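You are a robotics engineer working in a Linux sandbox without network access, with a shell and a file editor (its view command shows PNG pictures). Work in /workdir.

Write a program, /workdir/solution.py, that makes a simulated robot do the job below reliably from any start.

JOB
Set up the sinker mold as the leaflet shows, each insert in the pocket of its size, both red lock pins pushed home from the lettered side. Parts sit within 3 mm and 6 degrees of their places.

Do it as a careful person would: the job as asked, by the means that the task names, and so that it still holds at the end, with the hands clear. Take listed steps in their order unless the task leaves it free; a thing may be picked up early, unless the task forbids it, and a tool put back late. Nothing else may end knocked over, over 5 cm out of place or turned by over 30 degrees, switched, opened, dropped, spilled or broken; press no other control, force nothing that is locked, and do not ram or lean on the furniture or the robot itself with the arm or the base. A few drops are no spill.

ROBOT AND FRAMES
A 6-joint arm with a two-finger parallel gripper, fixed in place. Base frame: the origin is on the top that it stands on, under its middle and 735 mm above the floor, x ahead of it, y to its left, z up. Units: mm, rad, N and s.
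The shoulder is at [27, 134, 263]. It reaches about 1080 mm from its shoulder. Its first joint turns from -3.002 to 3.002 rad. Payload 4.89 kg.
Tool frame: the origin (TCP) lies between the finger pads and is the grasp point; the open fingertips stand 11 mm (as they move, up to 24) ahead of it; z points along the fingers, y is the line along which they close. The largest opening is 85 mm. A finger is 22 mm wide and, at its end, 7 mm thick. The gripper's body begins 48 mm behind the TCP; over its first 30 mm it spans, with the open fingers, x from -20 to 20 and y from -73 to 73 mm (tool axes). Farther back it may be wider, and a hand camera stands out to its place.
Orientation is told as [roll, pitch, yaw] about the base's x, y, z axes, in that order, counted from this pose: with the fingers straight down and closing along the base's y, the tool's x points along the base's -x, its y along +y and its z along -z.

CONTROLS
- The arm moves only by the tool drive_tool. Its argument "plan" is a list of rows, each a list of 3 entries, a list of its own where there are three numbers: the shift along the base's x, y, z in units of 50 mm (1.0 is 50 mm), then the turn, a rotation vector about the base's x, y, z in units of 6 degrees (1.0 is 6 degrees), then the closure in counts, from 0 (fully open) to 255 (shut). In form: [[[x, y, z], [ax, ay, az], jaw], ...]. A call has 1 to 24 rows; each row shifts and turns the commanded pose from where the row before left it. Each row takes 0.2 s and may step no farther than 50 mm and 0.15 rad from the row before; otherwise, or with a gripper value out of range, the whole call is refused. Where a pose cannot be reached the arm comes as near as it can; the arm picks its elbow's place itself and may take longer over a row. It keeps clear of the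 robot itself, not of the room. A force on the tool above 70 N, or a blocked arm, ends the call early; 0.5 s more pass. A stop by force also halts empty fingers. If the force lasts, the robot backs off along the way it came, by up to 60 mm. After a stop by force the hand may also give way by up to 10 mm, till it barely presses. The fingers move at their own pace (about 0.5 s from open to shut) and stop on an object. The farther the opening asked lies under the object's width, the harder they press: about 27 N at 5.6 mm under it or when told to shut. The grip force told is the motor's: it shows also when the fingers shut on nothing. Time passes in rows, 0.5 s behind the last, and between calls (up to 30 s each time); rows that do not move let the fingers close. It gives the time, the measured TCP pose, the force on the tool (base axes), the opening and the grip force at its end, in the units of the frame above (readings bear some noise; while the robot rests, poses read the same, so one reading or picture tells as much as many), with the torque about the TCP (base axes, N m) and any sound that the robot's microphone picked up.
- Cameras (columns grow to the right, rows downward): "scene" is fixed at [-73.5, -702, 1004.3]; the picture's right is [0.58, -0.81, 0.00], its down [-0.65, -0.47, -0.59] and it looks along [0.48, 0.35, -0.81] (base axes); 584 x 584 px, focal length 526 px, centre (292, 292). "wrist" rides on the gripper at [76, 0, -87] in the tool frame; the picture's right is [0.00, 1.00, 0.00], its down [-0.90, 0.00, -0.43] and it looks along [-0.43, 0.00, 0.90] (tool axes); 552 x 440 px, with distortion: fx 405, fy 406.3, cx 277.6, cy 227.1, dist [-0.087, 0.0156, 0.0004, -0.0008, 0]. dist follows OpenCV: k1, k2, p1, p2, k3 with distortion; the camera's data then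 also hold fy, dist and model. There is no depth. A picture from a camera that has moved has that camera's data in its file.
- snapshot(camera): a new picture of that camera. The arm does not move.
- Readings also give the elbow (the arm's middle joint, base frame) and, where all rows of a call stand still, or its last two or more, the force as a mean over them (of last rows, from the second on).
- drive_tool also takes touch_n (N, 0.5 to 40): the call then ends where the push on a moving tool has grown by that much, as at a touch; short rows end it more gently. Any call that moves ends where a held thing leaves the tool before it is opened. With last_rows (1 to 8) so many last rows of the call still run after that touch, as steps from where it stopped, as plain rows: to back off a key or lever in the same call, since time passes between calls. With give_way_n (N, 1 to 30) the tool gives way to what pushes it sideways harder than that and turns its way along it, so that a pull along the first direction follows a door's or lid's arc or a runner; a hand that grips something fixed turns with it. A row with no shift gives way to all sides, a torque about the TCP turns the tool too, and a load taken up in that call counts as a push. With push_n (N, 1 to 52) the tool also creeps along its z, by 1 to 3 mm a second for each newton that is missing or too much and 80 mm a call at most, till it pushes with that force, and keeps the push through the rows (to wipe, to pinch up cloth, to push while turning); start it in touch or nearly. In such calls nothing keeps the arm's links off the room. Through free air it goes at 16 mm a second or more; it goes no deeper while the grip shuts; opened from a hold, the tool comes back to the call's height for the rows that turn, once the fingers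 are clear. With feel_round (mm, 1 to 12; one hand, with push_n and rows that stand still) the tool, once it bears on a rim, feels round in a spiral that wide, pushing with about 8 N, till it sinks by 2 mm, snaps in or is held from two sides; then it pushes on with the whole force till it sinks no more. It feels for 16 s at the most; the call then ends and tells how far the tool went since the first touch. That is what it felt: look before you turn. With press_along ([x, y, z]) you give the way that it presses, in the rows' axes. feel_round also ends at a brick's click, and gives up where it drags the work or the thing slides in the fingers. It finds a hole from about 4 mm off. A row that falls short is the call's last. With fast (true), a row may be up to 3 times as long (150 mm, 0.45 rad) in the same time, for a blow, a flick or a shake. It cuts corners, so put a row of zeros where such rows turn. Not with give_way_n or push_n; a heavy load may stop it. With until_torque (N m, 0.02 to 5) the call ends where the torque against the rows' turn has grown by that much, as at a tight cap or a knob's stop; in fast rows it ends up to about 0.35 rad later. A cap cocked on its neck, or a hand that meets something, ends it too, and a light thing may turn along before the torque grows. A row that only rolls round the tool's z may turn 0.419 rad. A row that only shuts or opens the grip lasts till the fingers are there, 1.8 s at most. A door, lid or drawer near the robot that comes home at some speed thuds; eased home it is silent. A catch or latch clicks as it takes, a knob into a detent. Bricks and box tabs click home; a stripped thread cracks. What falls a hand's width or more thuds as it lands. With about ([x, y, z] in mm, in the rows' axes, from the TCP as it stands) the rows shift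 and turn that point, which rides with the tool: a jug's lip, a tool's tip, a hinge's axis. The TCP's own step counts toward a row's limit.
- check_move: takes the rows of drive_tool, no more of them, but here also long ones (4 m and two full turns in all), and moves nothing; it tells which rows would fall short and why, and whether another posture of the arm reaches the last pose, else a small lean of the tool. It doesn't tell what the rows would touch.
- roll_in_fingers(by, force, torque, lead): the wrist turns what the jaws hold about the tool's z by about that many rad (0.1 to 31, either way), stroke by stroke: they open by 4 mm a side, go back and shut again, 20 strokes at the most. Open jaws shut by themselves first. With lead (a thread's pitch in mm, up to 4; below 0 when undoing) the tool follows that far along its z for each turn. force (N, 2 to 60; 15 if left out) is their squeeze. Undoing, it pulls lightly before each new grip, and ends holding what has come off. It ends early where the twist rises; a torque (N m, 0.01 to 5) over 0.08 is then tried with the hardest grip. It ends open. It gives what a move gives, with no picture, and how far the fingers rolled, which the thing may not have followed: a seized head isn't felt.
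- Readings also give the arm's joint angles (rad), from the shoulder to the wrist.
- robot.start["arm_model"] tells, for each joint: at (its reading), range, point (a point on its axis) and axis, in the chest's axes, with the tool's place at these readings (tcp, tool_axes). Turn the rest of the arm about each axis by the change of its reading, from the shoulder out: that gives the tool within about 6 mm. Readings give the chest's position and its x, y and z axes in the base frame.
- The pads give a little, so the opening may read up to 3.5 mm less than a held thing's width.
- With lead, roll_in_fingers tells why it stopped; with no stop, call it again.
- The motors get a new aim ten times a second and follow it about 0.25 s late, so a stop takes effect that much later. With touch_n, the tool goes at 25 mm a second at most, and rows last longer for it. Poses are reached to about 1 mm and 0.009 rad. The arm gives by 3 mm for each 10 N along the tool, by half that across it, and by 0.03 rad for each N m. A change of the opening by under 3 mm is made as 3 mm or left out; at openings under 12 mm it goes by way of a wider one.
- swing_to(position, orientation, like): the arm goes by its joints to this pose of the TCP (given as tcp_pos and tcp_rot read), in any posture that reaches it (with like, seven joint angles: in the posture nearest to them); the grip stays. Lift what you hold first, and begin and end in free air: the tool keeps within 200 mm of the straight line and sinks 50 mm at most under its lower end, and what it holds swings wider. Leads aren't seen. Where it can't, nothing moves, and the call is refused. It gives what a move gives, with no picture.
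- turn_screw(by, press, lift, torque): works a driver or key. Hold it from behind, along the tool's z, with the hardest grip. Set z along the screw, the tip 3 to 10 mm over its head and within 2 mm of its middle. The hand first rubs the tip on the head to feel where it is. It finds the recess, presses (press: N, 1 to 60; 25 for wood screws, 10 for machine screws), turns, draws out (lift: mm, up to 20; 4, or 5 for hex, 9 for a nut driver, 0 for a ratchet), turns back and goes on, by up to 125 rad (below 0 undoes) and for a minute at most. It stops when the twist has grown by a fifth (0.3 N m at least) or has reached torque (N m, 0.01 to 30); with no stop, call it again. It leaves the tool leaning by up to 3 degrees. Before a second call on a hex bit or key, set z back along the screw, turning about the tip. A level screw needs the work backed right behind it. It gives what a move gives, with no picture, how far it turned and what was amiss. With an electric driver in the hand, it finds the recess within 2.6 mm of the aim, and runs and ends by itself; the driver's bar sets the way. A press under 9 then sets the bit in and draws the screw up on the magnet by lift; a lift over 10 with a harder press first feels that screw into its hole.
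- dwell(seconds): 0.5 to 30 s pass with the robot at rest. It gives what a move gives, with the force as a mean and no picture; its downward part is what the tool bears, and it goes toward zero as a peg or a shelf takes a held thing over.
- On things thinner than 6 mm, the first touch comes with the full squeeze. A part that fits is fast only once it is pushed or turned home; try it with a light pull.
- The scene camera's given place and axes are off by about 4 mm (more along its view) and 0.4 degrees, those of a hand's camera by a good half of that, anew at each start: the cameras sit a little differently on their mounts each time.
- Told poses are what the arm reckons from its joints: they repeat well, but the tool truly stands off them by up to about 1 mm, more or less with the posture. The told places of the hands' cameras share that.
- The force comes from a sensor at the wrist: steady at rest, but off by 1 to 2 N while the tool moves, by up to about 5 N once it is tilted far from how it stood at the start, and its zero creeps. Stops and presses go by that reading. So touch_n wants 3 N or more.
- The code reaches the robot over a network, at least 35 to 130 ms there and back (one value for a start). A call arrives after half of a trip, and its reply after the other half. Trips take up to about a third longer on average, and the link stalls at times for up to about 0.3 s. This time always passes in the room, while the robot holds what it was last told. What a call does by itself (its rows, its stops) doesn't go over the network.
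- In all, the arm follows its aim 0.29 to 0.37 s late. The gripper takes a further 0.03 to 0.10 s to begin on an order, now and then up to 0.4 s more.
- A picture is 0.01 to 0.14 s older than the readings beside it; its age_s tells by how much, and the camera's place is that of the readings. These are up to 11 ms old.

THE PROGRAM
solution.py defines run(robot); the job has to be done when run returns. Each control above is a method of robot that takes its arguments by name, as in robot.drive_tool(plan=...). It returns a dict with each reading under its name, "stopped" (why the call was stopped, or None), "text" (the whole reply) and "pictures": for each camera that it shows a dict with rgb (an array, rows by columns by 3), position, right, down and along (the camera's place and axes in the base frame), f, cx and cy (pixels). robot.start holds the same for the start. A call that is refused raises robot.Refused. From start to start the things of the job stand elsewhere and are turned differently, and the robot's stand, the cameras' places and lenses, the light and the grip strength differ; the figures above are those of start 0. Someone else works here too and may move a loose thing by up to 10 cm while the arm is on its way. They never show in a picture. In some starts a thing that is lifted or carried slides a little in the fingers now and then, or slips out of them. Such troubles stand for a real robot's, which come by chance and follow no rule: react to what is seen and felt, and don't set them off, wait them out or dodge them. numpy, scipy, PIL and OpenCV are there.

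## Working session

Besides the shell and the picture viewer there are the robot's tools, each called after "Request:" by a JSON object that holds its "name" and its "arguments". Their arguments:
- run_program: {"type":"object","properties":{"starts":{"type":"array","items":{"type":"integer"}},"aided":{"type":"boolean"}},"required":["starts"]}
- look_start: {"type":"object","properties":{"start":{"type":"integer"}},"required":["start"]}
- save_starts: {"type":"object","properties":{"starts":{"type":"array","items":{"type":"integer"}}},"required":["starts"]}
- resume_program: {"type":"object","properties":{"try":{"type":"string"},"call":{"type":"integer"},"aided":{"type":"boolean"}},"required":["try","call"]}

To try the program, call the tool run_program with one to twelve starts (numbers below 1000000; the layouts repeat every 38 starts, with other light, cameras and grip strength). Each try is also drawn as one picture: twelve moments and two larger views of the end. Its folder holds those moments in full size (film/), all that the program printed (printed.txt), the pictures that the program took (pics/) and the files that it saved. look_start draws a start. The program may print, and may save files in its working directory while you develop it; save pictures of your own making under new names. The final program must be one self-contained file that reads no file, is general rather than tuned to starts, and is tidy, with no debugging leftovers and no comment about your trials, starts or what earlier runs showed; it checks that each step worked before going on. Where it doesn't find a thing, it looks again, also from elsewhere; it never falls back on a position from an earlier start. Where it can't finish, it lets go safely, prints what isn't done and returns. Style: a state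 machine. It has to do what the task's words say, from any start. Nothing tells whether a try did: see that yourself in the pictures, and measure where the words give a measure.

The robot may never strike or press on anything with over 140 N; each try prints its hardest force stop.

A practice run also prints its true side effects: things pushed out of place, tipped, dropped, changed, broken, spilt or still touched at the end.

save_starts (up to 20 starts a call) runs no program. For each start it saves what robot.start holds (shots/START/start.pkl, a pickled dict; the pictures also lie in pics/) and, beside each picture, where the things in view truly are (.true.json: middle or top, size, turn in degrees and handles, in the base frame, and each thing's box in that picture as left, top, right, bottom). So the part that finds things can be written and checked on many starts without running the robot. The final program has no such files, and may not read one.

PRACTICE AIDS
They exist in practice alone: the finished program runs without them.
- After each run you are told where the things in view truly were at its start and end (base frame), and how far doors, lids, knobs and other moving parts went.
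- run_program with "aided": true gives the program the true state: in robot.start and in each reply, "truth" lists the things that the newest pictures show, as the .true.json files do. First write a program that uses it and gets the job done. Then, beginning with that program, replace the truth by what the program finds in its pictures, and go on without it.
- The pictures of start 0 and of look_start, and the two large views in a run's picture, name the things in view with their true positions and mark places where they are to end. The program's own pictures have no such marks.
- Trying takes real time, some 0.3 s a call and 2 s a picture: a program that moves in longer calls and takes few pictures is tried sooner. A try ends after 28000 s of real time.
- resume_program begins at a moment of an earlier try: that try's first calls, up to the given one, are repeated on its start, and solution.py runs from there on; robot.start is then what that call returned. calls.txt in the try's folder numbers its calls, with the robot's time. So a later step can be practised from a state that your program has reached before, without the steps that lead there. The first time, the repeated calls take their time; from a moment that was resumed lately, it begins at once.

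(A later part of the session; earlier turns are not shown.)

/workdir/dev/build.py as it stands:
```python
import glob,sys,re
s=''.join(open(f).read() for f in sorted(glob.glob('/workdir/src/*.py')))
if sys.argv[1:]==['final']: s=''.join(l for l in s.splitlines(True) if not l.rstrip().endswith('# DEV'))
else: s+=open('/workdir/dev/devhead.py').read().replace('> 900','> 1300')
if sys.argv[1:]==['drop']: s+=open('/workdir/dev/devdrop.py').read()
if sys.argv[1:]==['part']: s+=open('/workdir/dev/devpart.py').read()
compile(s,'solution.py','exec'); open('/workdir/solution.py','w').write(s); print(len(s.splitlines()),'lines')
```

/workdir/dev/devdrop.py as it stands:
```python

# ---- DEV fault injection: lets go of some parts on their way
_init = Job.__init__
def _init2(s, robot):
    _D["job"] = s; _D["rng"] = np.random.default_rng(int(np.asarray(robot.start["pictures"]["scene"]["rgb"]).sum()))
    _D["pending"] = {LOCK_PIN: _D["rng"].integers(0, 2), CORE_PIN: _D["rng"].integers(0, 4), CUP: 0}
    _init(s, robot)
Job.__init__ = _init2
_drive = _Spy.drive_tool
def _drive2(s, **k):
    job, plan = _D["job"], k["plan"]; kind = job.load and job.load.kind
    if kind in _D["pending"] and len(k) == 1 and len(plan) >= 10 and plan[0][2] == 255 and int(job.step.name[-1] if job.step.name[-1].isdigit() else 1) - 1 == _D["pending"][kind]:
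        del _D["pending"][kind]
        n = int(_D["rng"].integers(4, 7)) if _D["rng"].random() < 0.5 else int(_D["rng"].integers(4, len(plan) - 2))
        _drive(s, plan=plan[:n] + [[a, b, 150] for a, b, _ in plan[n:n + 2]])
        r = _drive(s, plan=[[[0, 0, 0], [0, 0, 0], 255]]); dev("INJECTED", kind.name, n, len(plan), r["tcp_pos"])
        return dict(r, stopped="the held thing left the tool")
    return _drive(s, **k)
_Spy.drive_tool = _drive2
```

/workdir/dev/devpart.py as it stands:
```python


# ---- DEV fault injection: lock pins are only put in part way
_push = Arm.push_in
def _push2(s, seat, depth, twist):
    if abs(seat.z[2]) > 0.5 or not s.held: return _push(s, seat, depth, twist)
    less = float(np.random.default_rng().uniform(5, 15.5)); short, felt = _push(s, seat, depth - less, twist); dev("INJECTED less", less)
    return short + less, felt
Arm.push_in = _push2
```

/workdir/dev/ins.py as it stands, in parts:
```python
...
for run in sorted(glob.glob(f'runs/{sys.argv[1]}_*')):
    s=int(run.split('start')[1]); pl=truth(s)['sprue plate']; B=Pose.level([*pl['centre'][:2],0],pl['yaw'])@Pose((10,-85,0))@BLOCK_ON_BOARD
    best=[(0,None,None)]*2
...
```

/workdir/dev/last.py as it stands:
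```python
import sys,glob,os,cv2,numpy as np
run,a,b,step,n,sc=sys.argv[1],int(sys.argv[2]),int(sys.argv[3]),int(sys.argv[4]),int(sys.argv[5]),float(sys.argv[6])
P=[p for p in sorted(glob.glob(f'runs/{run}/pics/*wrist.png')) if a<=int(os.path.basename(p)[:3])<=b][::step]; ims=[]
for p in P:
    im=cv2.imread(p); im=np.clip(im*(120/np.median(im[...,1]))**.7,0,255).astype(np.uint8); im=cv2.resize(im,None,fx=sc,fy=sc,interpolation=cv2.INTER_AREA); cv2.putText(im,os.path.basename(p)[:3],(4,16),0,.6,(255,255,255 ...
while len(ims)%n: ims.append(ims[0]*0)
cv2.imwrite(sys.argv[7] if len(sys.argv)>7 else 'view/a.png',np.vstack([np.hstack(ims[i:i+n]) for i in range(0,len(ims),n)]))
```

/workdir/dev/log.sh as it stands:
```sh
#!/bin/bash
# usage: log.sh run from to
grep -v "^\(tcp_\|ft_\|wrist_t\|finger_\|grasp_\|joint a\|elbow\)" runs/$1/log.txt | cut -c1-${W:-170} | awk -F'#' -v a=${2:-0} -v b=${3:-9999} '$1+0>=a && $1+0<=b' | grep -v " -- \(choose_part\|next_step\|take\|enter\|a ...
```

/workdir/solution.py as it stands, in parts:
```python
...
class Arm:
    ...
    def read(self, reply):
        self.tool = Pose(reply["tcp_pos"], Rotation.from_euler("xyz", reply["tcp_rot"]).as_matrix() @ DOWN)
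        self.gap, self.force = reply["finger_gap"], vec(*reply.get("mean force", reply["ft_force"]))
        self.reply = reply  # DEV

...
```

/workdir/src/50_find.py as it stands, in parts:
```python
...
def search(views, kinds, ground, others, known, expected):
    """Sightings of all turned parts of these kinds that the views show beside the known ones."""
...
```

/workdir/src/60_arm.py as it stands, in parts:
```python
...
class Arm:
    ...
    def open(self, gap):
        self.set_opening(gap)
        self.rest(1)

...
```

View /workdir/view/a.png

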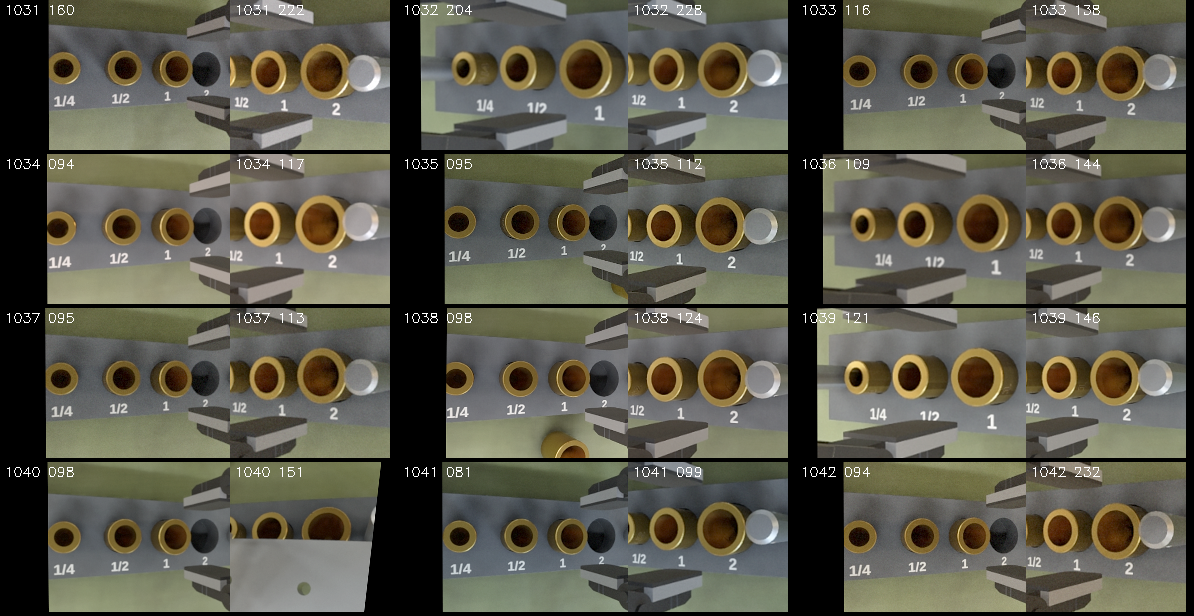

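```bash
cd /workdir && W=150 bash dev/log.sh 039_start1042 150 365 | grep -v "mold mold" | head -120
```

```text
151#74 seated? 1 oz insert 0.89 123 [ 0.04  0.04 -0.12] 0.94
151#74 target 2 oz insert
151#74 grip [ 597.39 -250.24   54.76] [-0.01  0.   -1.  ] [-0.97 -0.26  0.01] 48 [ 0.    0.   43.71]
154#76   recognise 2 oz insert [ 597.8 -250.2   29.1] tilt 0 yaw -12.6 0.85  (0.85 203)
160#79 held 32.00 [ 0.21 -0.47  0.14] [ 0.04 -0.36  1.18] [0. 0. 1.]
169#82   load 0.94 0.94 [-0.28 -0.05 -0.11] [ 0.13 -0.41  0.  ] 
178#86 push False 4.70 21.50 [0.52 0.48 0.42]
179#87 sideways [ 0.48  0.63 -0.  ] [-0.01 -0.35  4.63]
181#88 wiggled 7.00 [ 0.42  0.08 -0.28]
184#90 push False 12.60 21.50 [-0.08  0.68 -0.38]
185#91 sideways [-0.87  2.54 -0.01] [ 0.03 -0.38 12.83]
188#92 wiggled 12.90 [-0.88  1.28  4.62]
190#94 push False 12.80 21.50 [0.02 0.28 2.32]
191#95 sideways [ 0.34  0.33 -0.  ] [-0.15  0.26 12.83]
194#96 wiggled 12.80 [-1.28  1.08  4.62]
196#98 push False 12.80 21.50 [-0.18 -0.02  1.92]
197#99 sideways [ 0.   -0.02  0.  ] [-0.05  0.26 12.83]
197#99 entered 2 oz insert 8.70 [-0.29  0.19  8.57]
202#102   load 0.93 0.93 [-0.13 -0.02 -0.06] [-0.03 -0.2  -0.  ] 
210#106 push False 5.20 21.50 [ 0.13  0.61 -0.11]
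211#107 sideways [ 0.18  0.63 -0.  ] [-0.33 -0.02  5.25]
214#108 wiggled 5.90 [-0.27  0.31 -0.21]
217#110 push False 12.20 21.50 [ 0.03 -0.09 -0.01]
218#111 sideways [-0.13 -0.07  0.  ] [-0.42  0.93 12.15]
220#112 wiggled 12.40 [-2.47  0.91  5.49]
223#114 push False 12.60 21.50 [-0.77 -0.49  2.29]
224#115 sideways [-0.58 -0.51  0.  ] [-0.22  0.33 12.75]
227#116 wiggled 12.60 [-2.87  0.91  4.59]
229#118 push False 12.60 21.50 [-0.47 -0.79  2.09]
230#119 sideways [-0.24 -0.57  0.  ] [-0.22  0.33 12.75]
230#119 entered 2 oz insert 8.90 [0.32 0.68 8.58]
235#122   load 0.94 0.94 [ 0.19  0.02 -0.05] [-0.01  0.46  0.  ] 
244#126 push False 13.00 21.50 [0.39 0.48 0.18]
246#127 sideways [ 0.13  0.56 -0.  ] [ 0.27 -0.17 13.06]
248#128 wiggled 13.30 [-1.01  0.78  4.48]
250#130 push False 13.30 21.50 [-0.41 -0.22  1.68]
252#131 sideways [-0.43 -0.2   0.  ] [ 0.37 -0.27 13.06]
254#132 wiggled 13.10 [0.49 1.68 5.18]
256#134 push False 13.20 21.50 [ 0.49 -0.12  1.78]
258#135 sideways [ 0.45 -0.14  0.  ] [ 0.37  0.03 12.96]
260#136 wiggled 13.30 [0.99 2.38 4.78]
262#138 push False 13.30 21.50 [ 0.09 -0.12  1.98]
264#139 sideways [-0.18 -0.42  0.  ] [ 0.17 -0.17 13.06]
264#139 entered 2 oz insert 8.20 [-1.1   0.05  8.55]
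267#142   load 0.93 0.92 [ 0.02  0.01 -0.07] [-0.05  0.09 -0.  ] 
275#146 push False 4.00 21.50 [-0.54  0.   -0.19]
277#147 sideways [-0.38  1.05 -0.  ] [-0.05 -0.4   3.8 ]
279#148 wiggled 4.50 [0.56 1.8  4.71]
282#150 push False 4.80 21.50 [ 0.36 -0.2   1.61]
283#151 sideways [ 0.53  1.67 -0.  ] [-0.56 -0.24  4.3 ]
286#152 wiggled 4.80 [0.46 5.   5.11]
288#154 push False 5.00 21.50 [0.66 0.2  2.11]
290#155 sideways [ 0.78  1.75 -0.  ] [0.01 0.08 4.4 ]
290#155 entered 2 oz insert 17.10 [ 0.05 -0.5  16.98]
294#158   load 0.93 0.93 [-0.01  0.01 -0.02] [-0.02 -0.05 -0.  ] 
302#162 push False 4.50 21.50 [-0.15 -0.22 -0.23]
303#163 sideways [-0.7  -0.11 -0.  ] [-0.38  0.16  4.93]
306#164 wiggled 5.10 [-3.05 -1.22  1.77]
308#166 push False 5.10 21.50 [-0.65 -0.42  1.57]
310#167 sideways [-1.29 -0.55 -0.  ] [ 0.02 -0.03  4.63]
312#168 wiggled 6.80 [-1.25  0.18 -1.43]
315#170 push False 12.60 21.50 [-0.25 -0.22 -0.53]
316#171 sideways [-2.94  0.67 -0.  ] [-0.29 -0.   12.93]
319#172 wiggled 13.00 [-2.35  0.48  4.07]
321#174 push False 13.00 21.50 [-0.35 -0.22  1.47]
322#175 sideways [-0.32 -0.31  0.  ] [-0.05 -0.14 13.03]
322#175 entered 2 oz insert 8.50 [ 0.29 -0.22  8.43]
326#178   load 0.94 0.94 [-0.1  -0.01 -0.06] [ 0.05 -0.12  0.  ] 
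335#182 push False 5.40 21.50 [ 0.9   0.04 -0.21]
336#183 sideways [2.1  0.68 0.  ] [0.38 0.52 5.  ]
339#184 wiggled 7.90 [ 0.3  -0.26  0.09]
341#186 push False 13.50 21.50 [ 0.    0.04 -0.01]
342#187 sideways [ 1.32  1.48 -0.  ] [ 0.12  0.18 13.1 ]
345#188 wiggled 13.60 [0.7  1.74 5.09]
347#190 push False 13.60 21.50 [ 0.8  -0.36 -0.61]
349#191 sideways [2.23 0.45 0.  ] [ 0.29 -0.05 13.4 ]
351#192 wiggled 16.20 [ 0.   -0.16 -0.21]
354#194 push True 22.10 21.50 [-1.4   0.84  7.09]
354#194 entered 2 oz insert -0.60 [-0.96  0.46 -0.11]
354#194 -- release
358#197 seated? 2 oz insert 0.88 140 [-0.37 -0.27  0.35] 0.51
358#197 target sprue plate
358#197 grip [ 434.73 -227.43   38.68] [ 0.  0. -1.] [1. 0. 0.] 60 [ 0.    0.   16.73]
360#199   recognise sprue plate [ 435.8 -227.8   28.1] tilt 0 yaw 0.2 0.96  (0.96 385)
```

```bash
cd /workdir && python - <<'EOF'
import glob,re,collections
for f in sorted(glob.glob('runs/02[2-6]*/log.txt')+glob.glob('runs/03*/log.txt')):
    st=[]
    for l in open(f):
        m=re.search(r' push (\w+) (\S+) (\S+)',l)
        if m: st.append(float(m[2]))
        m=re.search(r'entered (.*?) (\S+) \[',l)
        if m:
            if 'insert' in m[1] and any(8<s<19 for s in st): print(f[5:-8],m[1],st,m[2])
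            st=[]
EOF
ls runs/039_start1042/pics | grep wrist.png | tr '\n' ' ' | cut -c1-700
```

```text
022_start102 2 oz insert [13.2, 22.2] -0.70
022_start107 2 oz insert [5.2, 15.0, 21.9] -0.40
022_start51 2 oz insert [13.0, 21.4] 0.10
022_start92 1 oz insert [12.7, 21.9] -0.40
022_start92 2 oz insert [6.1, 13.3, 22.2] -0.70
022_start93 2 oz insert [12.8, 21.8] -0.30
023_start111 1/2 oz insert [12.6, 21.4] 0.10
023_start111 2 oz insert [13.3, 18.3, 22.1] -0.60
023_start113 2 oz insert [12.8, 20.6, 20.9] 0.60
023_start76 1 oz insert [4.8, 12.7, 13.0, 13.1, 21.8] -0.30
023_start77 1/2 oz insert [12.7, 13.3, 21.5] 0.00
023_start82 1/2 oz insert [13.1, 22.1] -0.60
023_start82 1 oz insert [4.6, 13.3, 21.3] 0.20
023_start82 2 oz insert [12.9, 19.8, 21.6] -0.10
025_start111 1/2 oz insert [13.0, 22.0] -0.50
025_start82 1/2 oz insert [5.2, 12.3, 12.3, 21.5] -0.00
025_start82 2 oz insert [13.0, 21.7] -0.20
025_start85 1/4 oz insert [13.0, 21.7] -0.20
025_start93 2 oz insert [13.0, 22.0] -0.50
026_start80 2 oz insert [4.5, 12.9, 21.9] -0.40
032_start1016 1/4 oz insert [12.9, 22.1] -0.60
033_start1016 1 oz insert [13.0, 21.0] 0.50
033_start3001 2 oz insert [5.3, 13.0, 13.4, 13.5] 8.00
033_start3001 2 oz insert [13.4, 22.0] -0.50
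033_start3002 1/4 oz insert [12.6, 13.1, 21.5] -0.00
033_start3002 1 oz insert [11.9, 12.7, 21.3] 0.20
033_start3002 2 oz insert [4.8, 5.3, 5.9, 10.3, 14.5, 16.9] 4.10
033_start3003 1/2 oz insert [13.2, 21.9] -0.40
033_start3004 2 oz insert [12.4, 21.2] 0.30
033_start3014 1 oz insert [13.5, 22.2] -0.70
033_start3021 1/4 oz insert [13.7, 22.5] -1.00
038_start1026 2 oz insert [12.6, 21.8] -0.30
038_start4009 1/4 oz insert [12.6, 21.0] 0.50
038_start4009 2 oz insert [4.2, 12.1, 21.5] 0.00
038_start94 1 oz insert [13.1, 22.0] -0.50
039_start1032 1/2 oz insert [5.2, 13.2, 21.8] -0.30
039_start1032 1 oz insert [12.6, 12.9, 21.5] 0.00
039_start1032 2 oz insert [4.5, 12.4, 20.9] 0.60
039_start1033 1/4 oz insert [13.2, 21.7] -0.20
039_start1038 1 oz insert [12.5, 21.3] 0.20
039_start1039 1 oz insert [11.7, 22.4] -0.90
039_start1039 2 oz insert [5.0, 12.8, 21.7] -0.20
039_start1040 1 oz insert [6.0, 13.3, 22.2] -0.70
039_start1040 2 oz insert [4.5, 5.2, 13.6, 22.0] -0.50
039_start1041 1/4 oz insert [13.2, 22.1] -0.60
039_start1042 1 oz insert [12.4, 21.1] 0.40
039_start1042 2 oz insert [4.7, 12.6, 12.8, 12.8] 8.70
039_start1042 2 oz insert [5.2, 12.2, 12.6, 12.6] 8.90
039_start1042 2 oz insert [13.0, 13.3, 13.2, 13.3] 8.20
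039_start1042 2 oz insert [4.5, 5.1, 12.6, 13.0] 8.50
039_start1042 2 oz insert [5.4, 13.5, 13.6, 22.1] -0.60
000_wrist.png 004_wrist.png 007_wrist.png 017_wrist.png 020_wrist.png 022_wrist.png 024_wrist.png 027_wrist.png 029_wrist.png 032_wrist.png 034_wrist.png 037_wrist.png 045_wrist.png 054_wrist.png 057_wrist.png 063_wrist.png 072_wrist.png 074_wrist.png 081_wrist.png 094_wrist.png 096_wrist.png 104_wrist.png 127_wrist.png 150_wrist.png 172_wrist.png 190_wrist.png 212_wrist.png 232_wrist.png 235_wrist.png 240_wrist.png 248_wrist.png 250_wrist.png 255_wrist.png 263_wrist.png 265_wrist.png 271_wrist.png 287_wrist.png 289_wrist.png 294_wrist.png 302_wrist.png 304_wrist.png 309_wrist.png 317_wrist.png 319_wrist.png 324_wrist.png 332_wrist.png 334_wrist.png 340_wrist.png 352_wrist.png 354_wrist.png 
```

```bash
cd /workdir && W=150 bash dev/log.sh 039_start1032 95 300 | grep -vE "mold mold|push|sideways|wiggled" | head -60; echo; W=150 bash dev/log.sh 039_start1031 100 330 | grep -E "target|set down|held|DROP|grip" | head -40
```

```text
111#48   recognise 1/2 oz insert [ 124.5 -368.    12. ] tilt 90 yaw -10.3 0.78  (0.84 120)
111#48 grip [ 124.52 -367.97   25.77] [-0.  0. -1.] [-1.    0.05  0.  ] 40 [-18.     0.    13.82]
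115#50   recognise 1/2 oz insert [ 124.2 -368.1   11.9] tilt 90 yaw -5.6 0.79  (0.82 163)
122#52 missed 0.00 [-0.24 -0.47  0.17]
135#57   stock 1/2 oz insert [ 139.5 -284.1   12. ] tilt 90 yaw -18.3 0.77 
135#57   stock pouring cup [ 252.9 -331.2   27. ] tilt 0 yaw 2.8 0.69 
135#57 target 1/2 oz insert
135#57 -- inspect
147#62   recognise 1/2 oz insert [ 140.6 -284.    12. ] tilt 90 yaw -12.0 0.79  (0.87 120)
147#62 grip [ 147.06 -285.78   28.22] [-0.41  0.11 -0.91] [-0.88  0.23  0.42] 43.44 [-17.11   0.     9.94]
151#64   recognise 1/2 oz insert [ 140.6 -284.    12. ] tilt 90 yaw 73.5 0.76  (0.70 119)
157#66 held 23.90 [-0.14 -0.68  0.21] [-1.36  0.07  0.5 ] [0. 0. 1.]
157#66 -- set_down
167#69 set down [-0.22  0.2   0.19]
170#71 target 1/2 oz insert
170#71 -- inspect
177#75   recognise 1/2 oz insert [ 280.5 -383.7   23.8] tilt 90 yaw 19.8 0.82  (0.83 163)
177#75 grip [ 268.89 -383.74   37.49] [ 0.71  0.01 -0.71] [-0.71 -0.01 -0.71] 32 [-11.31   0.    30.58]
182#77   recognise 1/2 oz insert [ 280.3 -383.9   23.8] tilt 91 yaw -176.8 0.75  (0.67 161)
191#80 held 23.60 [-0.14 -0.68  0.01] [-0.15 -0.08  1.06] [0. 0. 1.]
191#80 -- set_down
198#83 set down [-0.11 -0.63 -0.17]
201#85 target 1/2 oz insert
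201#85 -- inspect
208#89   recognise 1/2 oz insert [ 318.6 -423.3   23.9] tilt 90 yaw 44.1 0.73  (0.68 163)
208#89 grip [ 307.01 -423.44   37.51] [ 0.71  0.01 -0.71] [-0.71 -0.01 -0.71] 40 [-11.31  -0.    30.58]
213#91   recognise 1/2 oz insert [ 318.3 -423.7   23.8] tilt 91 yaw 178.6 0.70  (0.76 161)
220#94 held 23.60 [-0.19 -0.68  0.2 ] [ 0.75 -0.41  1.98] [0. 0. 1.]
220#94 -- set_down
230#97 set down [-0.02 -0.18  1.29]
232#99 target 1/2 oz insert
232#99 grip [ 318.45 -423.11   56.25] [-0. -0. -1.] [-0.51  0.86 -0.  ] 40 [ 0.   -0.   44.32]
236#101   recognise 1/2 oz insert [ 318.  -423.5   29.9] tilt 0 yaw -46.2 0.87  (0.87 161)
242#104 held 23.90 [ 0.07 -0.68 -0.35] [-0.34  0.    1.46] [0. 0. 1.]
244#105 STOP stopped in row 9: the held thing left the tool; the commanded pose is now the measured one
244#105 not arrived [-51.12 -16.69   0.31  -0.     0.    -0.5 ] clock: 244.0
244#105 dropped 0.00 stopped in row 9: the held thing left the tool; the commanded pose is now the measured one
244#105 -- after_drop
244#105 DROPPED
245#106 -- search_part
250#108   stock 2 oz insert [ 438.7 -430.2   30. ] tilt 0 yaw -2.1 0.85 
250#108   stock 1/2 oz insert [ 339.7 -417.1   30. ] tilt 0 yaw 0.3 0.91 
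250#108   stock 1 oz insert [ 304.5 -485.    14. ] tilt 90 yaw 0.6 0.75 
250#108 target 1/2 oz insert
250#108 grip [ 339.83 -416.99   56.32] [-0. -0. -1.] [ 0.01 -1.    0.  ] 40 [ 0.    0.   44.32]
254#110   recognise 1/2 oz insert [ 340.  -416.7   30. ] tilt 0 yaw 2.2 0.83  (0.83 161)
260#113 held 23.90 [ 0.13 -0.68 -0.41] [-0.3   0.02  1.26] [0. 0. 1.]
264#115   load 0.90 0.90 [-0.73 -0.05  0.51] [ 0.03 -0.4  -0.  ] 
286#127 entered 1/2 oz insert -0.30 [ 0.43 -0.07 -0.1 ]
286#127 -- release
289#130 seated? 1/2 oz insert 0.78 106 [ 0.18  0.09 -0.43] 0.92
289#130 target 1 oz insert
289#130 -- inspect

109#50 target 1 oz insert
115#54 grip [ 367.97 -137.85   26.5 ] [ 0. -0. -1.] [ 0. -1.  0.] 44 [18.   -0.   12.55]
132#60 held 27.60 [ 0.07 -0.07  0.21] [-0.1   0.01  1.55] [0. 0. 1.]
141#63 set down [ 0.15 -0.21  0.36]
143#65 target 1 oz insert
150#69 grip [ 369.99 -411.18   38.79] [ 0.   -0.5  -0.87] [-0.    0.87 -0.5 ] 44 [-18.08   0.    26.05]
162#74 held 27.60 [-0.19 -0.07  0.36] [ 0.04  0.33 -0.04] [0. 0. 1.]
164#75 STOP stopped in row 5: the held thing left the tool; the commanded pose is now the measured one
164#75 dropped 0.00 stopped in row 5: the held thing left the tool; the commanded pose is now the measured one
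164#75 DROPPED
173#79 target 1 oz insert
182#83 grip [ 335.91 -418.18   38.56] [-0.   -0.5  -0.86] [ 0.01  0.86 -0.5 ] 44 [-18.08   0.    26.05]
203#88 target 1 oz insert
211#92 grip [ 357.22 -370.8    39.79] [-0. -0. -1.] [ 0.99 -0.13  0.  ] 52.00 [-0.   18.   14.79]
227#97 held 35.60 [-0.29 -0.07  0.48] [-0.25  0.05  0.94] [0. 0. 1.]
234#100 set down [ 0.29 -0.21 -0.3 ]
237#102 target 1 oz insert
247#107 grip [ 372.88 -411.43   38.59] [ 0.   -0.5  -0.87] [-0.    0.87 -0.5 ] 44 [-18.08  -0.    26.05]
257#111 held 27.90 [-0.12 -0.07  0.56] [ 0.62  0.52 -0.09] [0. 0. 1.]
266#114 set down [-0.18 -0.29  0.48]
269#116 target 1 oz insert
269#116 grip [ 369.5  -421.72   55.28] [ 0. -0. -1.] [-0.26  0.97 -0.  ] 44 [ 0.    0.   44.05]
278#121 held 27.20 [ 0.   -0.07  0.24] [-0.19 -0.01  0.59] [0. 0. 1.]
294#130 target 2 oz insert
301#134 grip [ 169.59 -372.69   28.18] [ 0.  0. -1.] [1.   0.09 0.  ] 48 [18.   -0.   12.21]
313#139 held 31.20 [ 0.27 -0.04  0.14] [ 0.21 -0.06  0.44] [0. 0. 1.]
320#142 set down [ 0.54 -0.16  1.02]
323#144 target 2 oz insert
```

```bash
cd /workdir && python dev/build.py final && cmp solution.py dev/old/final_d.py && md5sum solution.py && awk 'length>120' solution.py | wc -l; grep -nE "dev|DEV|truth|open\(|import |start [0-9]|trial|TODO" solution.py | grep -v "arm.open\|self.open\|def open"; python -m pyflakes solution.py 2>&1 | head; python - <<'EOF'
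import ast,re
src=open('/workdir/solution.py').read(); t=ast.parse(src)
names=[n.name for n in ast.walk(t) if isinstance(n,(ast.FunctionDef,ast.ClassDef))]+[x.id for n in t.body if isinstance(n,ast.Assign) for tg in n.targets for x in ast.walk(tg) if isinstance(x,ast.Name)]
print('used once only:',[n for n in set(names) if len(re.findall(r'\b'+n+r'\b',src))<2 and not n.startswith('__')])
EOF
sed -n '/def check_seat/,/def check_mold/p' solution.py
```

```text
1781 lines
962fa1237822ea4c6cb4dfc2c12642a7  solution.py
0
7:import collections
8:import copy
9:import functools
10:import heapq
11:import itertools
12:import math
14:import cv2
15:import numpy as np
16:from scipy import ndimage
17:from scipy.spatial.transform import Rotation
python3.13: No module named pyflakes
used once only: []
    def check_seat(self):
        """Looks, if need be from a second side, whether the part sits where it should."""
        step, views = self.step, [self.look()]
        self.last_seen = self.block.pose(step.seat.p)
        mold_in_place = step.kind is not LOCK_PIN or self.track_mold(step.base, views)
        out = self.standing_out(step, views) if mold_in_place else None
        if out is None or out > 1.5:
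            views = [self.look_at(self.last_seen, 130, self.block.pose.yaw + a, back=50) for a in (90, 20)]
            views = [view for view in views if view]
            if not (views and self.track_mold(step.base, views)):
                return self.find_mold
            out = self.standing_out(step, views)
        if out is None:
            return self.search_part
        if out > SEATED:
            return self.push_home(out) if step.kind is LOCK_PIN else self.press_home(out)
        self.done.append(self.todo.pop(0))
        return self.next_step

    def push_home(self, out):
        """Pushes a lock pin on with the edge of the shut fingers, which leaves it free to find its way."""
        arm, planner, seat = self.arm, self.planner(), self.block.pose @ self.step.seat
        behind = seat(Z * (LOCK_PIN.length + out + 17)) + Z * (finger_tip(0) - 9)
        tools = [tool_pose(behind, self.block.pose.yaw + a) for a in (90, -90)]
        tool = min(tools, key=lambda pose: planner.descent_cost(pose, 0) is None)
        arm.set_opening(0)
        self.go(tool + Z * 45)
        if arm.reach_in(tool):
            arm.push_in(seat, out + 6, self.step.twist)
            arm.through([(arm.aim + seat.z * 5, 5)])
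        self.rise(45)
        return self.check_seat

    def press_home(self, out):
        """Takes hold of a part that stands out of its seat, and pushes it on."""
        step, arm, seat = self.step, self.arm, self.block.pose @ self.step.seat
        if step not in self.releases:
            return self.search_part
        tool, load = self.releases[step]
        tool = self.block.pose @ tool + seat.z * out
        arm.set_opening(load.width + 10)
        self.go(tool + Z * 45)
        if arm.reach_in(tool) and arm.close_on(load.width, load.width):
            arm.push_in(seat, max(out, 4), step.twist)
        arm.open(load.width + 8)
        self.rise(45)
        return self.check_seat

    def check_mold(self):
```

Request:
{"name": "run_program", "arguments": {"starts": [1043,1044,1045,1046,1047,1048,1049,1050,1051,1052,1053,1054]}}

```text
start 1043: the program ran to its end; ended at 508 s after 268 calls; force stops 0; side effects: none; picture: runs/040_start1043/film.png
truly, at the start (base frame, mm): quarter ounce insert middle [547.0, -109.0, 18.0], turned 98.0 degrees; half ounce insert middle [161.0, -259.0, 18.0], turned 38.0 degrees; one ounce insert middle [428.0, -234.0, 30.0], turned 67.0 degrees; two ounce insert middle [303.0, -436.0, 18.0], turned 31.0 degrees; sprue plate middle [485.0, -177.0, 28.0], turned 0.0 degrees; lock pin middle [295.0, -185.0, 27.0], turned 0.0 degrees; lock pin middle [695.0, -185.0, 27.0], turned 0.0 degrees; core pin middle [675.0, -336.0, 45.0], turned 0.0 degrees; core pin middle [729.0, -337.0, 45.0], turned 0.0 degrees; core pin middle [675.0, -276.0, 45.0], turned 0.0 degrees; core pin middle [730.0, -276.0, 45.0], turned 0.0 degrees; pouring cup middle [484.0, -103.0, 15.0], turned -88.0 degrees;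 mold leaflet middle [473.0, 26.0, 133.0], turned -2.0 degrees; mold parts board middle [495.0, -262.0, 21.0], turned 0.0 degrees; mold block middle [495.0, -297.0, 50.0], turned 0.0 degrees
truly, at the end (base frame, mm): sprue plate middle [494.0, -296.0, 66.0], turned 0.0 degrees; lock pin middle [400.0, -308.0, 75.0], turned -1.0 degrees; lock pin middle [588.0, -307.0, 75.0], turned -1.0 degrees; core pin middle [474.0, -296.0, 65.0], turned -15.0 degrees; core pin middle [555.0, -295.0, 65.0], turned 163.0 degrees; core pin middle [434.0, -296.0, 65.0], turned 76.0 degrees; core pin middle [514.0, -296.0, 65.0], turned -16.0 degrees; pouring cup middle [494.0, -296.0, 77.0], turned 144.0 degrees; mold leaflet middle [473.0, 23.0, 133.0], turned -1.0 degrees
The pouring cup slipped out of the fingers.
The mold is set up.

start 1044: the program ran to its end; ended at 1087 s after 520 calls; force stops 0; side effects: none; picture: runs/040_start1044/film.png
truly, at the start (base frame, mm): quarter ounce insert middle [205.0, -431.0, 30.0], turned 104.0 degrees; half ounce insert middle [183.0, -140.0, 12.0], turned 2.0 degrees; one ounce insert middle [112.0, -477.0, 18.0], turned 178.0 degrees; two ounce insert middle [423.0, -485.0, 16.0], turned 1.0 degrees; sprue plate middle [335.0, -227.0, 28.0], turned 0.0 degrees; lock pin middle [145.0, -235.0, 27.0], turned 0.0 degrees; lock pin middle [545.0, -235.0, 27.0], turned 0.0 degrees; core pin middle [525.0, -386.0, 45.0], turned 0.0 degrees; core pin middle [579.0, -387.0, 45.0], turned 0.0 degrees; core pin middle [525.0, -326.0, 45.0], turned 0.0 degrees; core pin middle [580.0, -326.0, 45.0], turned 0.0 degrees; pouring cup middle [69.0, -287.0, 27.0], turned 15.0 degrees; mold leaflet middle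 [374.0, -17.0, 133.0], turned 1.0 degrees
truly, at the end (base frame, mm): sprue plate middle [345.0, -347.0, 66.0], turned 0.0 degrees; lock pin middle [251.0, -359.0, 75.0], turned 1.0 degrees; lock pin middle [439.0, -358.0, 75.0], turned -1.0 degrees; core pin middle [325.0, -347.0, 65.0], turned -29.0 degrees; core pin middle [406.0, -346.0, 65.0], turned 165.0 degrees; core pin middle [285.0, -347.0, 65.0], turned 76.0 degrees; core pin middle [365.0, -347.0, 65.0], turned -30.0 degrees; pouring cup middle [345.0, -347.0, 77.0], turned 61.0 degrees; mold leaflet middle [372.0, -19.0, 133.0], turned 1.0 degrees
The lock pin has shifted in the fingers.
The mold is set up.

start 1045: the program ran to its end; ended at 480 s after 242 calls; force stops 0; side effects: none; picture: runs/040_start1045/film.png
truly, at the start (base frame, mm): quarter ounce insert middle [610.0, 103.0, 30.0], turned 163.0 degrees; half ounce insert middle [295.0, -11.0, 30.0], turned 156.0 degrees; one ounce insert middle [368.0, -21.0, 30.0], turned -70.0 degrees; two ounce insert middle [535.0, -81.0, 18.0], turned 168.0 degrees; sprue plate middle [433.0, 182.0, 28.0], turned 45.0 degrees; lock pin middle [304.0, 43.0, 27.0], turned 45.0 degrees; lock pin middle [587.0, 326.0, 27.0], turned 45.0 degrees; core pin middle [680.0, 204.0, 45.0], turned 45.0 degrees; core pin middle [719.0, 242.0, 45.0], turned 45.0 degrees; core pin middle [637.0, 247.0, 45.0], turned 45.0 degrees; core pin middle [676.0, 286.0, 45.0], turned 45.0 degrees; pouring cup middle [310.0, -133.0, 11.0], turned 141.0 degrees; mold leaflet middle [309.0, 335.0, 133.0], turned 43.0 degrees; mold parts board middle [500.0, 129.0, 21.0], turned 45.0 degrees; mold block middle [525.0, 105.0, 50.0], turned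 45.0 degrees
truly, at the end (base frame, mm): sprue plate middle [524.0, 104.0, 66.0], turned 45.0 degrees; lock pin middle [465.0, 30.0, 75.0], turned 45.0 degrees; lock pin middle [598.0, 163.0, 75.0], turned 44.0 degrees; core pin middle [509.0, 90.0, 65.0], turned 30.0 degrees; core pin middle [566.0, 146.0, 65.0], turned -150.0 degrees; core pin middle [480.0, 62.0, 65.0], turned 120.0 degrees; core pin middle [537.0, 118.0, 65.0], turned 29.0 degrees; pouring cup middle [524.0, 104.0, 77.0], turned 89.0 degrees; mold leaflet middle [309.0, 335.0, 133.0], turned 43.0 degrees
The sprue plate has shifted in the fingers.
The mold is set up.

start 1046: the program ran to its end; ended at 698 s after 330 calls; force stops 0; side effects: none; picture: runs/040_start1046/film.png
truly, at the start (base frame, mm): quarter ounce insert middle [373.0, -98.0, 18.0], turned -171.0 degrees; half ounce insert middle [380.0, -357.0, 30.0], turned 14.0 degrees; one ounce insert middle [348.0, -292.0, 30.0], turned -105.0 degrees; two ounce insert middle [184.0, -269.0, 18.0], turned 124.0 degrees; sprue plate middle [485.0, -177.0, 28.0], turned 0.0 degrees; lock pin middle [295.0, -185.0, 27.0], turned 0.0 degrees; lock pin middle [695.0, -185.0, 27.0], turned 0.0 degrees; core pin middle [675.0, -336.0, 45.0], turned 0.0 degrees; core pin middle [729.0, -337.0, 45.0], turned 0.0 degrees; core pin middle [675.0, -276.0, 45.0], turned 0.0 degrees; core pin middle [730.0, -276.0, 45.0], turned 0.0 degrees; pouring cup middle [216.0, -341.0, 27.0], turned 34.0 degrees; mold leaflet middle [514.0, 30.0, 133.0], turned 0.0 degrees; mold parts board middle [495.0, -262.0, 21.0], turned 0.0 degrees; mold block middle [495.0, -297.0, 50.0], turned 0.0 degrees; orange cloth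 middle [955.0, -223.0, 22.0], its own corners [[898.0, -298.0, 13.0], [961.0, -247.0, 1.0], [1038.0, -288.0, 20.0], [892.0, -132.0, 1.0]], 25% lying open
truly, at the end (base frame, mm): sprue plate middle [494.0, -297.0, 66.0], turned 0.0 degrees; lock pin middle [400.0, -309.0, 75.0], turned 0.0 degrees; lock pin middle [588.0, -309.0, 75.0], turned -1.0 degrees; core pin middle [474.0, -296.0, 65.0], turned -15.0 degrees; core pin middle [555.0, -296.0, 65.0], turned 165.0 degrees; core pin middle [434.0, -297.0, 65.0], turned -30.0 degrees; core pin middle [514.0, -297.0, 65.0], turned -15.0 degrees; pouring cup middle [494.0, -297.0, 77.0], turned -34.0 degrees; mold leaflet middle [514.0, 31.0, 133.0], turned 0.0 degrees
The 1/4 oz insert slipped out of the fingers.
The 1/4 oz insert slipped out of the fingers.
The 1 oz insert slipped out of the fingers.
The pouring cup slipped out of the fingers.
The mold is set up.

start 1047: the program ran to its end; ended at 390 s after 212 calls; force stops 0; side effects: none; picture: runs/040_start1047/film.png
truly, at the start (base frame, mm): quarter ounce insert middle [578.0, -374.0, 30.0], turned 114.0 degrees; half ounce insert middle [248.0, -422.0, 18.0], turned -137.0 degrees; one ounce insert middle [517.0, -417.0, 18.0], turned -115.0 degrees; two ounce insert middle [402.0, -374.0, 30.0], turned 48.0 degrees; sprue plate middle [485.0, -177.0, 28.0], turned 0.0 degrees; lock pin middle [295.0, -185.0, 27.0], turned 0.0 degrees; lock pin middle [695.0, -185.0, 27.0], turned 0.0 degrees; core pin middle [675.0, -336.0, 45.0], turned 0.0 degrees; core pin middle [729.0, -337.0, 45.0], turned 0.0 degrees; core pin middle [675.0, -276.0, 45.0], turned 0.0 degrees; core pin middle [730.0, -276.0, 45.0],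 turned 0.0 degrees; pouring cup middle [184.0, -320.0, 15.0], turned 170.0 degrees
truly, at the end (base frame, mm): sprue plate middle [494.0, -297.0, 66.0], turned 0.0 degrees; lock pin middle [401.0, -309.0, 75.0], turned 1.0 degrees; lock pin middle [588.0, -308.0, 75.0], turned 0.0 degrees; core pin middle [474.0, -297.0, 65.0], turned -15.0 degrees; core pin middle [554.0, -297.0, 65.0], turned 165.0 degrees; core pin middle [434.0, -297.0, 65.0], turned 75.0 degrees; core pin middle [514.0, -297.0, 65.0], turned -15.0 degrees; pouring cup middle [495.0, -297.0, 77.0], turned -145.0 degrees; mold leaflet middle [513.0, 15.0, 133.0], turned 5.0 degrees
The mold is set up.

start 1048: the program ran to its end; ended at 512 s after 247 calls; force stops 0; side effects: none; picture: runs/040_start1048/film.png
truly, at the start (base frame, mm): quarter ounce insert middle [155.0, -329.0, 18.0], turned -80.0 degrees; half ounce insert middle [350.0, -89.0, 12.0], turned -2.0 degrees; one ounce insert middle [333.0, -222.0, 30.0], turned 107.0 degrees; two ounce insert middle [574.0, -426.0, 18.0], turned -110.0 degrees; sprue plate middle [485.0, -177.0, 28.0], turned 0.0 degrees; lock pin middle [295.0, -185.0, 27.0], turned 0.0 degrees; lock pin middle [695.0, -185.0, 27.0], turned 0.0 degrees; core pin middle [675.0, -336.0, 45.0], turned 0.0 degrees; core pin middle [729.0, -337.0, 45.0], turned 0.0 degrees; core pin middle [675.0, -276.0, 45.0], turned 0.0 degrees; core pin middle [730.0, -276.0, 45.0], turned 0.0 degrees; pouring cup middle [400.0, -424.0, 15.0], turned -27.0 degrees; mold leaflet middle [488.0, 29.0, 133.0], turned 1.0 degrees; mold parts board middle [495.0, -262.0, 21.0], turned 0.0 degrees; mold block middle [495.0, -297.0, 50.0],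 turned 0.0 degrees
truly, at the end (base frame, mm): sprue plate middle [496.0, -297.0, 66.0], turned 0.0 degrees; lock pin middle [401.0, -308.0, 75.0], turned 0.0 degrees; lock pin middle [590.0, -308.0, 75.0], turned 0.0 degrees; core pin middle [476.0, -296.0, 65.0], turned -15.0 degrees; core pin middle [556.0, -296.0, 65.0], turned 165.0 degrees; core pin middle [436.0, -297.0, 65.0], turned 75.0 degrees; core pin middle [516.0, -296.0, 65.0], turned -15.0 degrees; pouring cup middle [496.0, -296.0, 77.0], turned -8.0 degrees; mold leaflet middle [488.0, 29.0, 133.0], turned 1.0 degrees
The mold is set up.

start 1049: the program ran to its end; ended at 484 s after 250 calls; force stops 0; side effects: none; picture: runs/040_start1049/film.png
truly, at the start (base frame, mm): quarter ounce insert middle [448.0, -366.0, 18.0], turned 10.0 degrees; half ounce insert middle [571.0, -75.0, 30.0], turned 143.0 degrees; one ounce insert middle [365.0, -41.0, 19.0], turned -10.0 degrees; two ounce insert middle [177.0, -316.0, 18.0], turned 56.0 degrees; sprue plate middle [485.0, -127.0, 28.0], turned 0.0 degrees; lock pin middle [295.0, -135.0, 27.0], turned 0.0 degrees; lock pin middle [695.0, -135.0, 27.0], turned 0.0 degrees; core pin middle [675.0, -286.0, 45.0], turned 0.0 degrees; core pin middle [729.0, -287.0, 45.0], turned 0.0 degrees; core pin middle [675.0, -226.0, 45.0], turned 0.0 degrees; core pin middle [730.0, -226.0, 45.0], turned 0.0 degrees; pouring cup middle [398.0, -317.0, 27.0], turned -98.0 degrees
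truly, at the end (base frame, mm): one ounce insert middle [514.0, -247.0, 42.0], turned 35.0 degrees; two ounce insert middle [554.0, -248.0, 42.0], turned -75.0 degrees; sprue plate middle [495.0, -247.0, 66.0], turned 0.0 degrees; lock pin middle [401.0, -259.0, 75.0], turned 0.0 degrees; lock pin middle [589.0, -258.0, 75.0], turned 0.0 degrees; core pin middle [474.0, -247.0, 65.0], turned -29.0 degrees; core pin middle [555.0, -247.0, 65.0], turned 165.0 degrees; core pin middle [434.0, -247.0, 65.0], turned 75.0 degrees; core pin middle [514.0, -247.0, 65.0], turned -15.0 degrees; pouring cup middle [495.0, -247.0, 77.0], turned -174.0 degrees; mold leaflet middle [495.0, 73.0, 133.0], turned 0.0 degrees
The mold is set up.

start 1050: the program ran to its end; ended at 390 s after 210 calls; force stops 0; side effects: none; picture: runs/040_start1050/film.png
truly, at the start (base frame, mm): quarter ounce insert middle [204.0, -355.0, 18.0], turned 48.0 degrees; half ounce insert middle [330.0, -391.0, 30.0], turned 36.0 degrees; one ounce insert middle [393.0, -369.0, 30.0], turned 13.0 degrees; two ounce insert middle [492.0, -422.0, 18.0], turned 173.0 degrees; sprue plate middle [485.0, -177.0, 28.0], turned 0.0 degrees; lock pin middle [295.0, -185.0, 27.0], turned 0.0 degrees; lock pin middle [695.0, -185.0, 27.0], turned 0.0 degrees; core pin middle [675.0, -336.0, 45.0], turned 0.0 degrees; core pin middle [729.0, -337.0, 45.0], turned 0.0 degrees; core pin middle [675.0, -276.0, 45.0], turned 0.0 degrees; core pin middle [730.0, -276.0, 45.0], turned 0.0 degrees; pouring cup middle [339.0, -218.0, 27.0], turned 94.0 degrees; mold leaflet middle [503.0, 9.0, 133.0], turned -4.0 degrees
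truly, at the end (base frame, mm): two ounce insert middle [555.0, -296.0, 42.0], turned 9.0 degrees; sprue plate middle [494.0, -296.0, 66.0], turned 0.0 degrees; lock pin middle [401.0, -308.0, 75.0], turned 0.0 degrees; lock pin middle [589.0, -308.0, 75.0], turned 0.0 degrees; core pin middle [474.0, -296.0, 65.0], turned -16.0 degrees; core pin middle [555.0, -296.0, 65.0], turned 165.0 degrees; core pin middle [434.0, -296.0, 65.0], turned 75.0 degrees; core pin middle [514.0, -296.0, 65.0], turned -15.0 degrees; pouring cup middle [494.0, -296.0, 77.0], turned 109.0 degrees; mold leaflet middle [503.0, 9.0, 133.0], turned -4.0 degrees
The mold is set up.

start 1051: the program ran to its end; ended at 538 s after 257 calls; force stops 0; side effects: none; picture: runs/040_start1051/film.png
truly, at the start (base frame, mm): quarter ounce insert middle [334.0, -255.0, 30.0], turned -172.0 degrees; half ounce insert middle [382.0, -98.0, 12.0], turned -178.0 degrees; one ounce insert middle [244.0, -424.0, 18.0], turned 120.0 degrees; two ounce insert middle [601.0, -399.0, 30.0], turned -45.0 degrees; sprue plate middle [485.0, -177.0, 28.0], turned 0.0 degrees; lock pin middle [295.0, -185.0, 27.0], turned 0.0 degrees; lock pin middle [695.0, -185.0, 27.0], turned 0.0 degrees; core pin middle [675.0, -336.0, 45.0], turned 0.0 degrees; core pin middle [729.0, -337.0, 45.0], turned 0.0 degrees; core pin middle [675.0, -276.0, 45.0], turned 0.0 degrees; core pin middle [730.0, -276.0, 45.0], turned 0.0 degrees; pouring cup middle [160.0, -217.0, 15.0], turned 64.0 degrees; mold leaflet middle [533.0, 21.0, 133.0], turned 2.0 degrees; mold parts board middle [495.0, -262.0, 21.0], turned 0.0 degrees; mold block middle [495.0, -297.0, 50.0], turned 0.0 degrees
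truly, at the end (base frame, mm): sprue plate middle [494.0, -297.0, 66.0], turned 0.0 degrees; lock pin middle [400.0, -308.0, 75.0], turned 0.0 degrees; lock pin middle [589.0, -309.0, 75.0], turned -1.0 degrees; core pin middle [474.0, -297.0, 65.0], turned -15.0 degrees; core pin middle [554.0, -297.0, 65.0], turned 164.0 degrees; core pin middle [434.0, -297.0, 65.0], turned 77.0 degrees; core pin middle [514.0, -297.0, 65.0], turned -16.0 degrees; pouring cup middle [494.0, -297.0, 77.0], turned 108.0 degrees; mold leaflet middle [533.0, 21.0, 133.0], turned 2.0 degrees
The 1/2 oz insert slipped out of the fingers.
The sprue plate slipped out of the fingers.
The mold is set up.

start 1052: the program ran to its end; ended at 464 s after 234 calls; force stops 0; side effects: none; picture: runs/040_start1052/film.png
truly, at the start (base frame, mm): quarter ounce insert middle [580.0, -420.0, 30.0], turned 93.0 degrees; half ounce insert middle [353.0, -176.0, 30.0], turned 91.0 degrees; one ounce insert middle [263.0, -346.0, 30.0], turned -21.0 degrees; two ounce insert middle [641.0, -497.0, 16.0], turned 4.0 degrees; sprue plate middle [485.0, -227.0, 28.0], turned 0.0 degrees; lock pin middle [295.0, -235.0, 27.0], turned 0.0 degrees; lock pin middle [695.0, -235.0, 27.0], turned 0.0 degrees; core pin middle [675.0, -386.0, 45.0], turned 0.0 degrees; core pin middle [729.0, -387.0, 45.0], turned 0.0 degrees; core pin middle [675.0, -326.0, 45.0], turned 0.0 degrees; core pin middle [730.0, -326.0, 45.0], turned 0.0 degrees; pouring cup middle [143.0, -315.0, 15.0], turned 37.0 degrees; mold leaflet middle [485.0, -37.0, 133.0], turned 0.0 degrees
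truly, at the end (base frame, mm): sprue plate middle [494.0, -347.0, 66.0], turned 0.0 degrees; lock pin middle [401.0, -358.0, 75.0], turned 0.0 degrees; lock pin middle [589.0, -358.0, 75.0], turned 0.0 degrees; core pin middle [474.0, -347.0, 65.0], turned -15.0 degrees; core pin middle [554.0, -347.0, 65.0], turned 165.0 degrees; core pin middle [434.0, -347.0, 65.0], turned 75.0 degrees; core pin middle [514.0, -347.0, 65.0], turned -15.0 degrees; pouring cup middle [494.0, -347.0, 77.0], turned 82.0 degrees; mold leaflet middle [480.0, -35.0, 133.0], turned 0.0 degrees
The mold is set up.

start 1053: the simulator could not run this start; take another

start 1054: the program ran to its end; ended at 649 s after 318 calls; force stops 0; side effects: none; picture: runs/040_start1054/film.png
truly, at the start (base frame, mm): quarter ounce insert middle [350.0, -285.0, 30.0], turned -148.0 degrees; half ounce insert middle [150.0, -399.0, 18.0], turned 68.0 degrees; one ounce insert middle [215.0, -447.0, 30.0], turned -175.0 degrees; two ounce insert middle [277.0, -430.0, 30.0], turned 21.0 degrees; sprue plate middle [435.0, -227.0, 28.0], turned 0.0 degrees; lock pin middle [245.0, -235.0, 27.0], turned 0.0 degrees; lock pin middle [645.0, -235.0, 27.0], turned 0.0 degrees; core pin middle [625.0, -386.0, 45.0], turned 0.0 degrees; core pin middle [679.0, -387.0, 45.0], turned 0.0 degrees; core pin middle [625.0, -326.0, 45.0], turned 0.0 degrees; core pin middle [680.0, -326.0, 45.0], turned 0.0 degrees; pouring cup middle [443.0, -132.0, 18.0], turned -87.0 degrees; mold leaflet middle [421.0, -22.0, 133.0], turned 0.0 degrees
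truly, at the end (base frame, mm): sprue plate middle [446.0, -347.0, 66.0], turned 0.0 degrees; lock pin middle [352.0, -359.0, 75.0], turned 1.0 degrees; lock pin middle [540.0, -358.0, 75.0], turned 0.0 degrees; core pin middle [426.0, -347.0, 65.0], turned -15.0 degrees; core pin middle [507.0, -347.0, 65.0], turned 153.0 degrees; core pin middle [386.0, -348.0, 65.0], turned 76.0 degrees; core pin middle [466.0, -347.0, 65.0], turned -15.0 degrees; pouring cup middle [446.0, -348.0, 77.0], turned 146.0 degrees; mold leaflet middle [421.0, -25.0, 133.0], turned 0.0 degrees
The 1/2 oz insert slipped out of the fingers.
The pouring cup slipped out of the fingers.
The mold is set up.
```

```bash
cd /workdir && md5sum solution.py runs/040_start1044/solution.py && ls -d runs/040* && ls runs/040_start1053 2>/dev/null; python - <<'EOF'
s=open('/workdir/dev/ins.py').read()
if "if not glob" not in s:
    s=s.replace("    s=int(run.split","    if not glob.glob(run+'/pics/*wrist.png') or not os.path.exists(run+'/film.png'): continue\n    s=int(run.split"); open('/workdir/dev/ins.py','w').write(s)
EOF
python dev/ins.py 040; ls runs/040_start1044/pics | grep -c wrist.png; python dev/last.py 040_start1044 30 999 2 10 0.36 view/b.png
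```

```text
962fa1237822ea4c6cb4dfc2c12642a7  solution.py
962fa1237822ea4c6cb4dfc2c12642a7  runs/040_start1044/solution.py
runs/040_start1043
runs/040_start1044
runs/040_start1045
runs/040_start1046
runs/040_start1047
runs/040_start1048
runs/040_start1049
runs/040_start1050
runs/040_start1051
runs/040_start1052
runs/040_start1054
115
```

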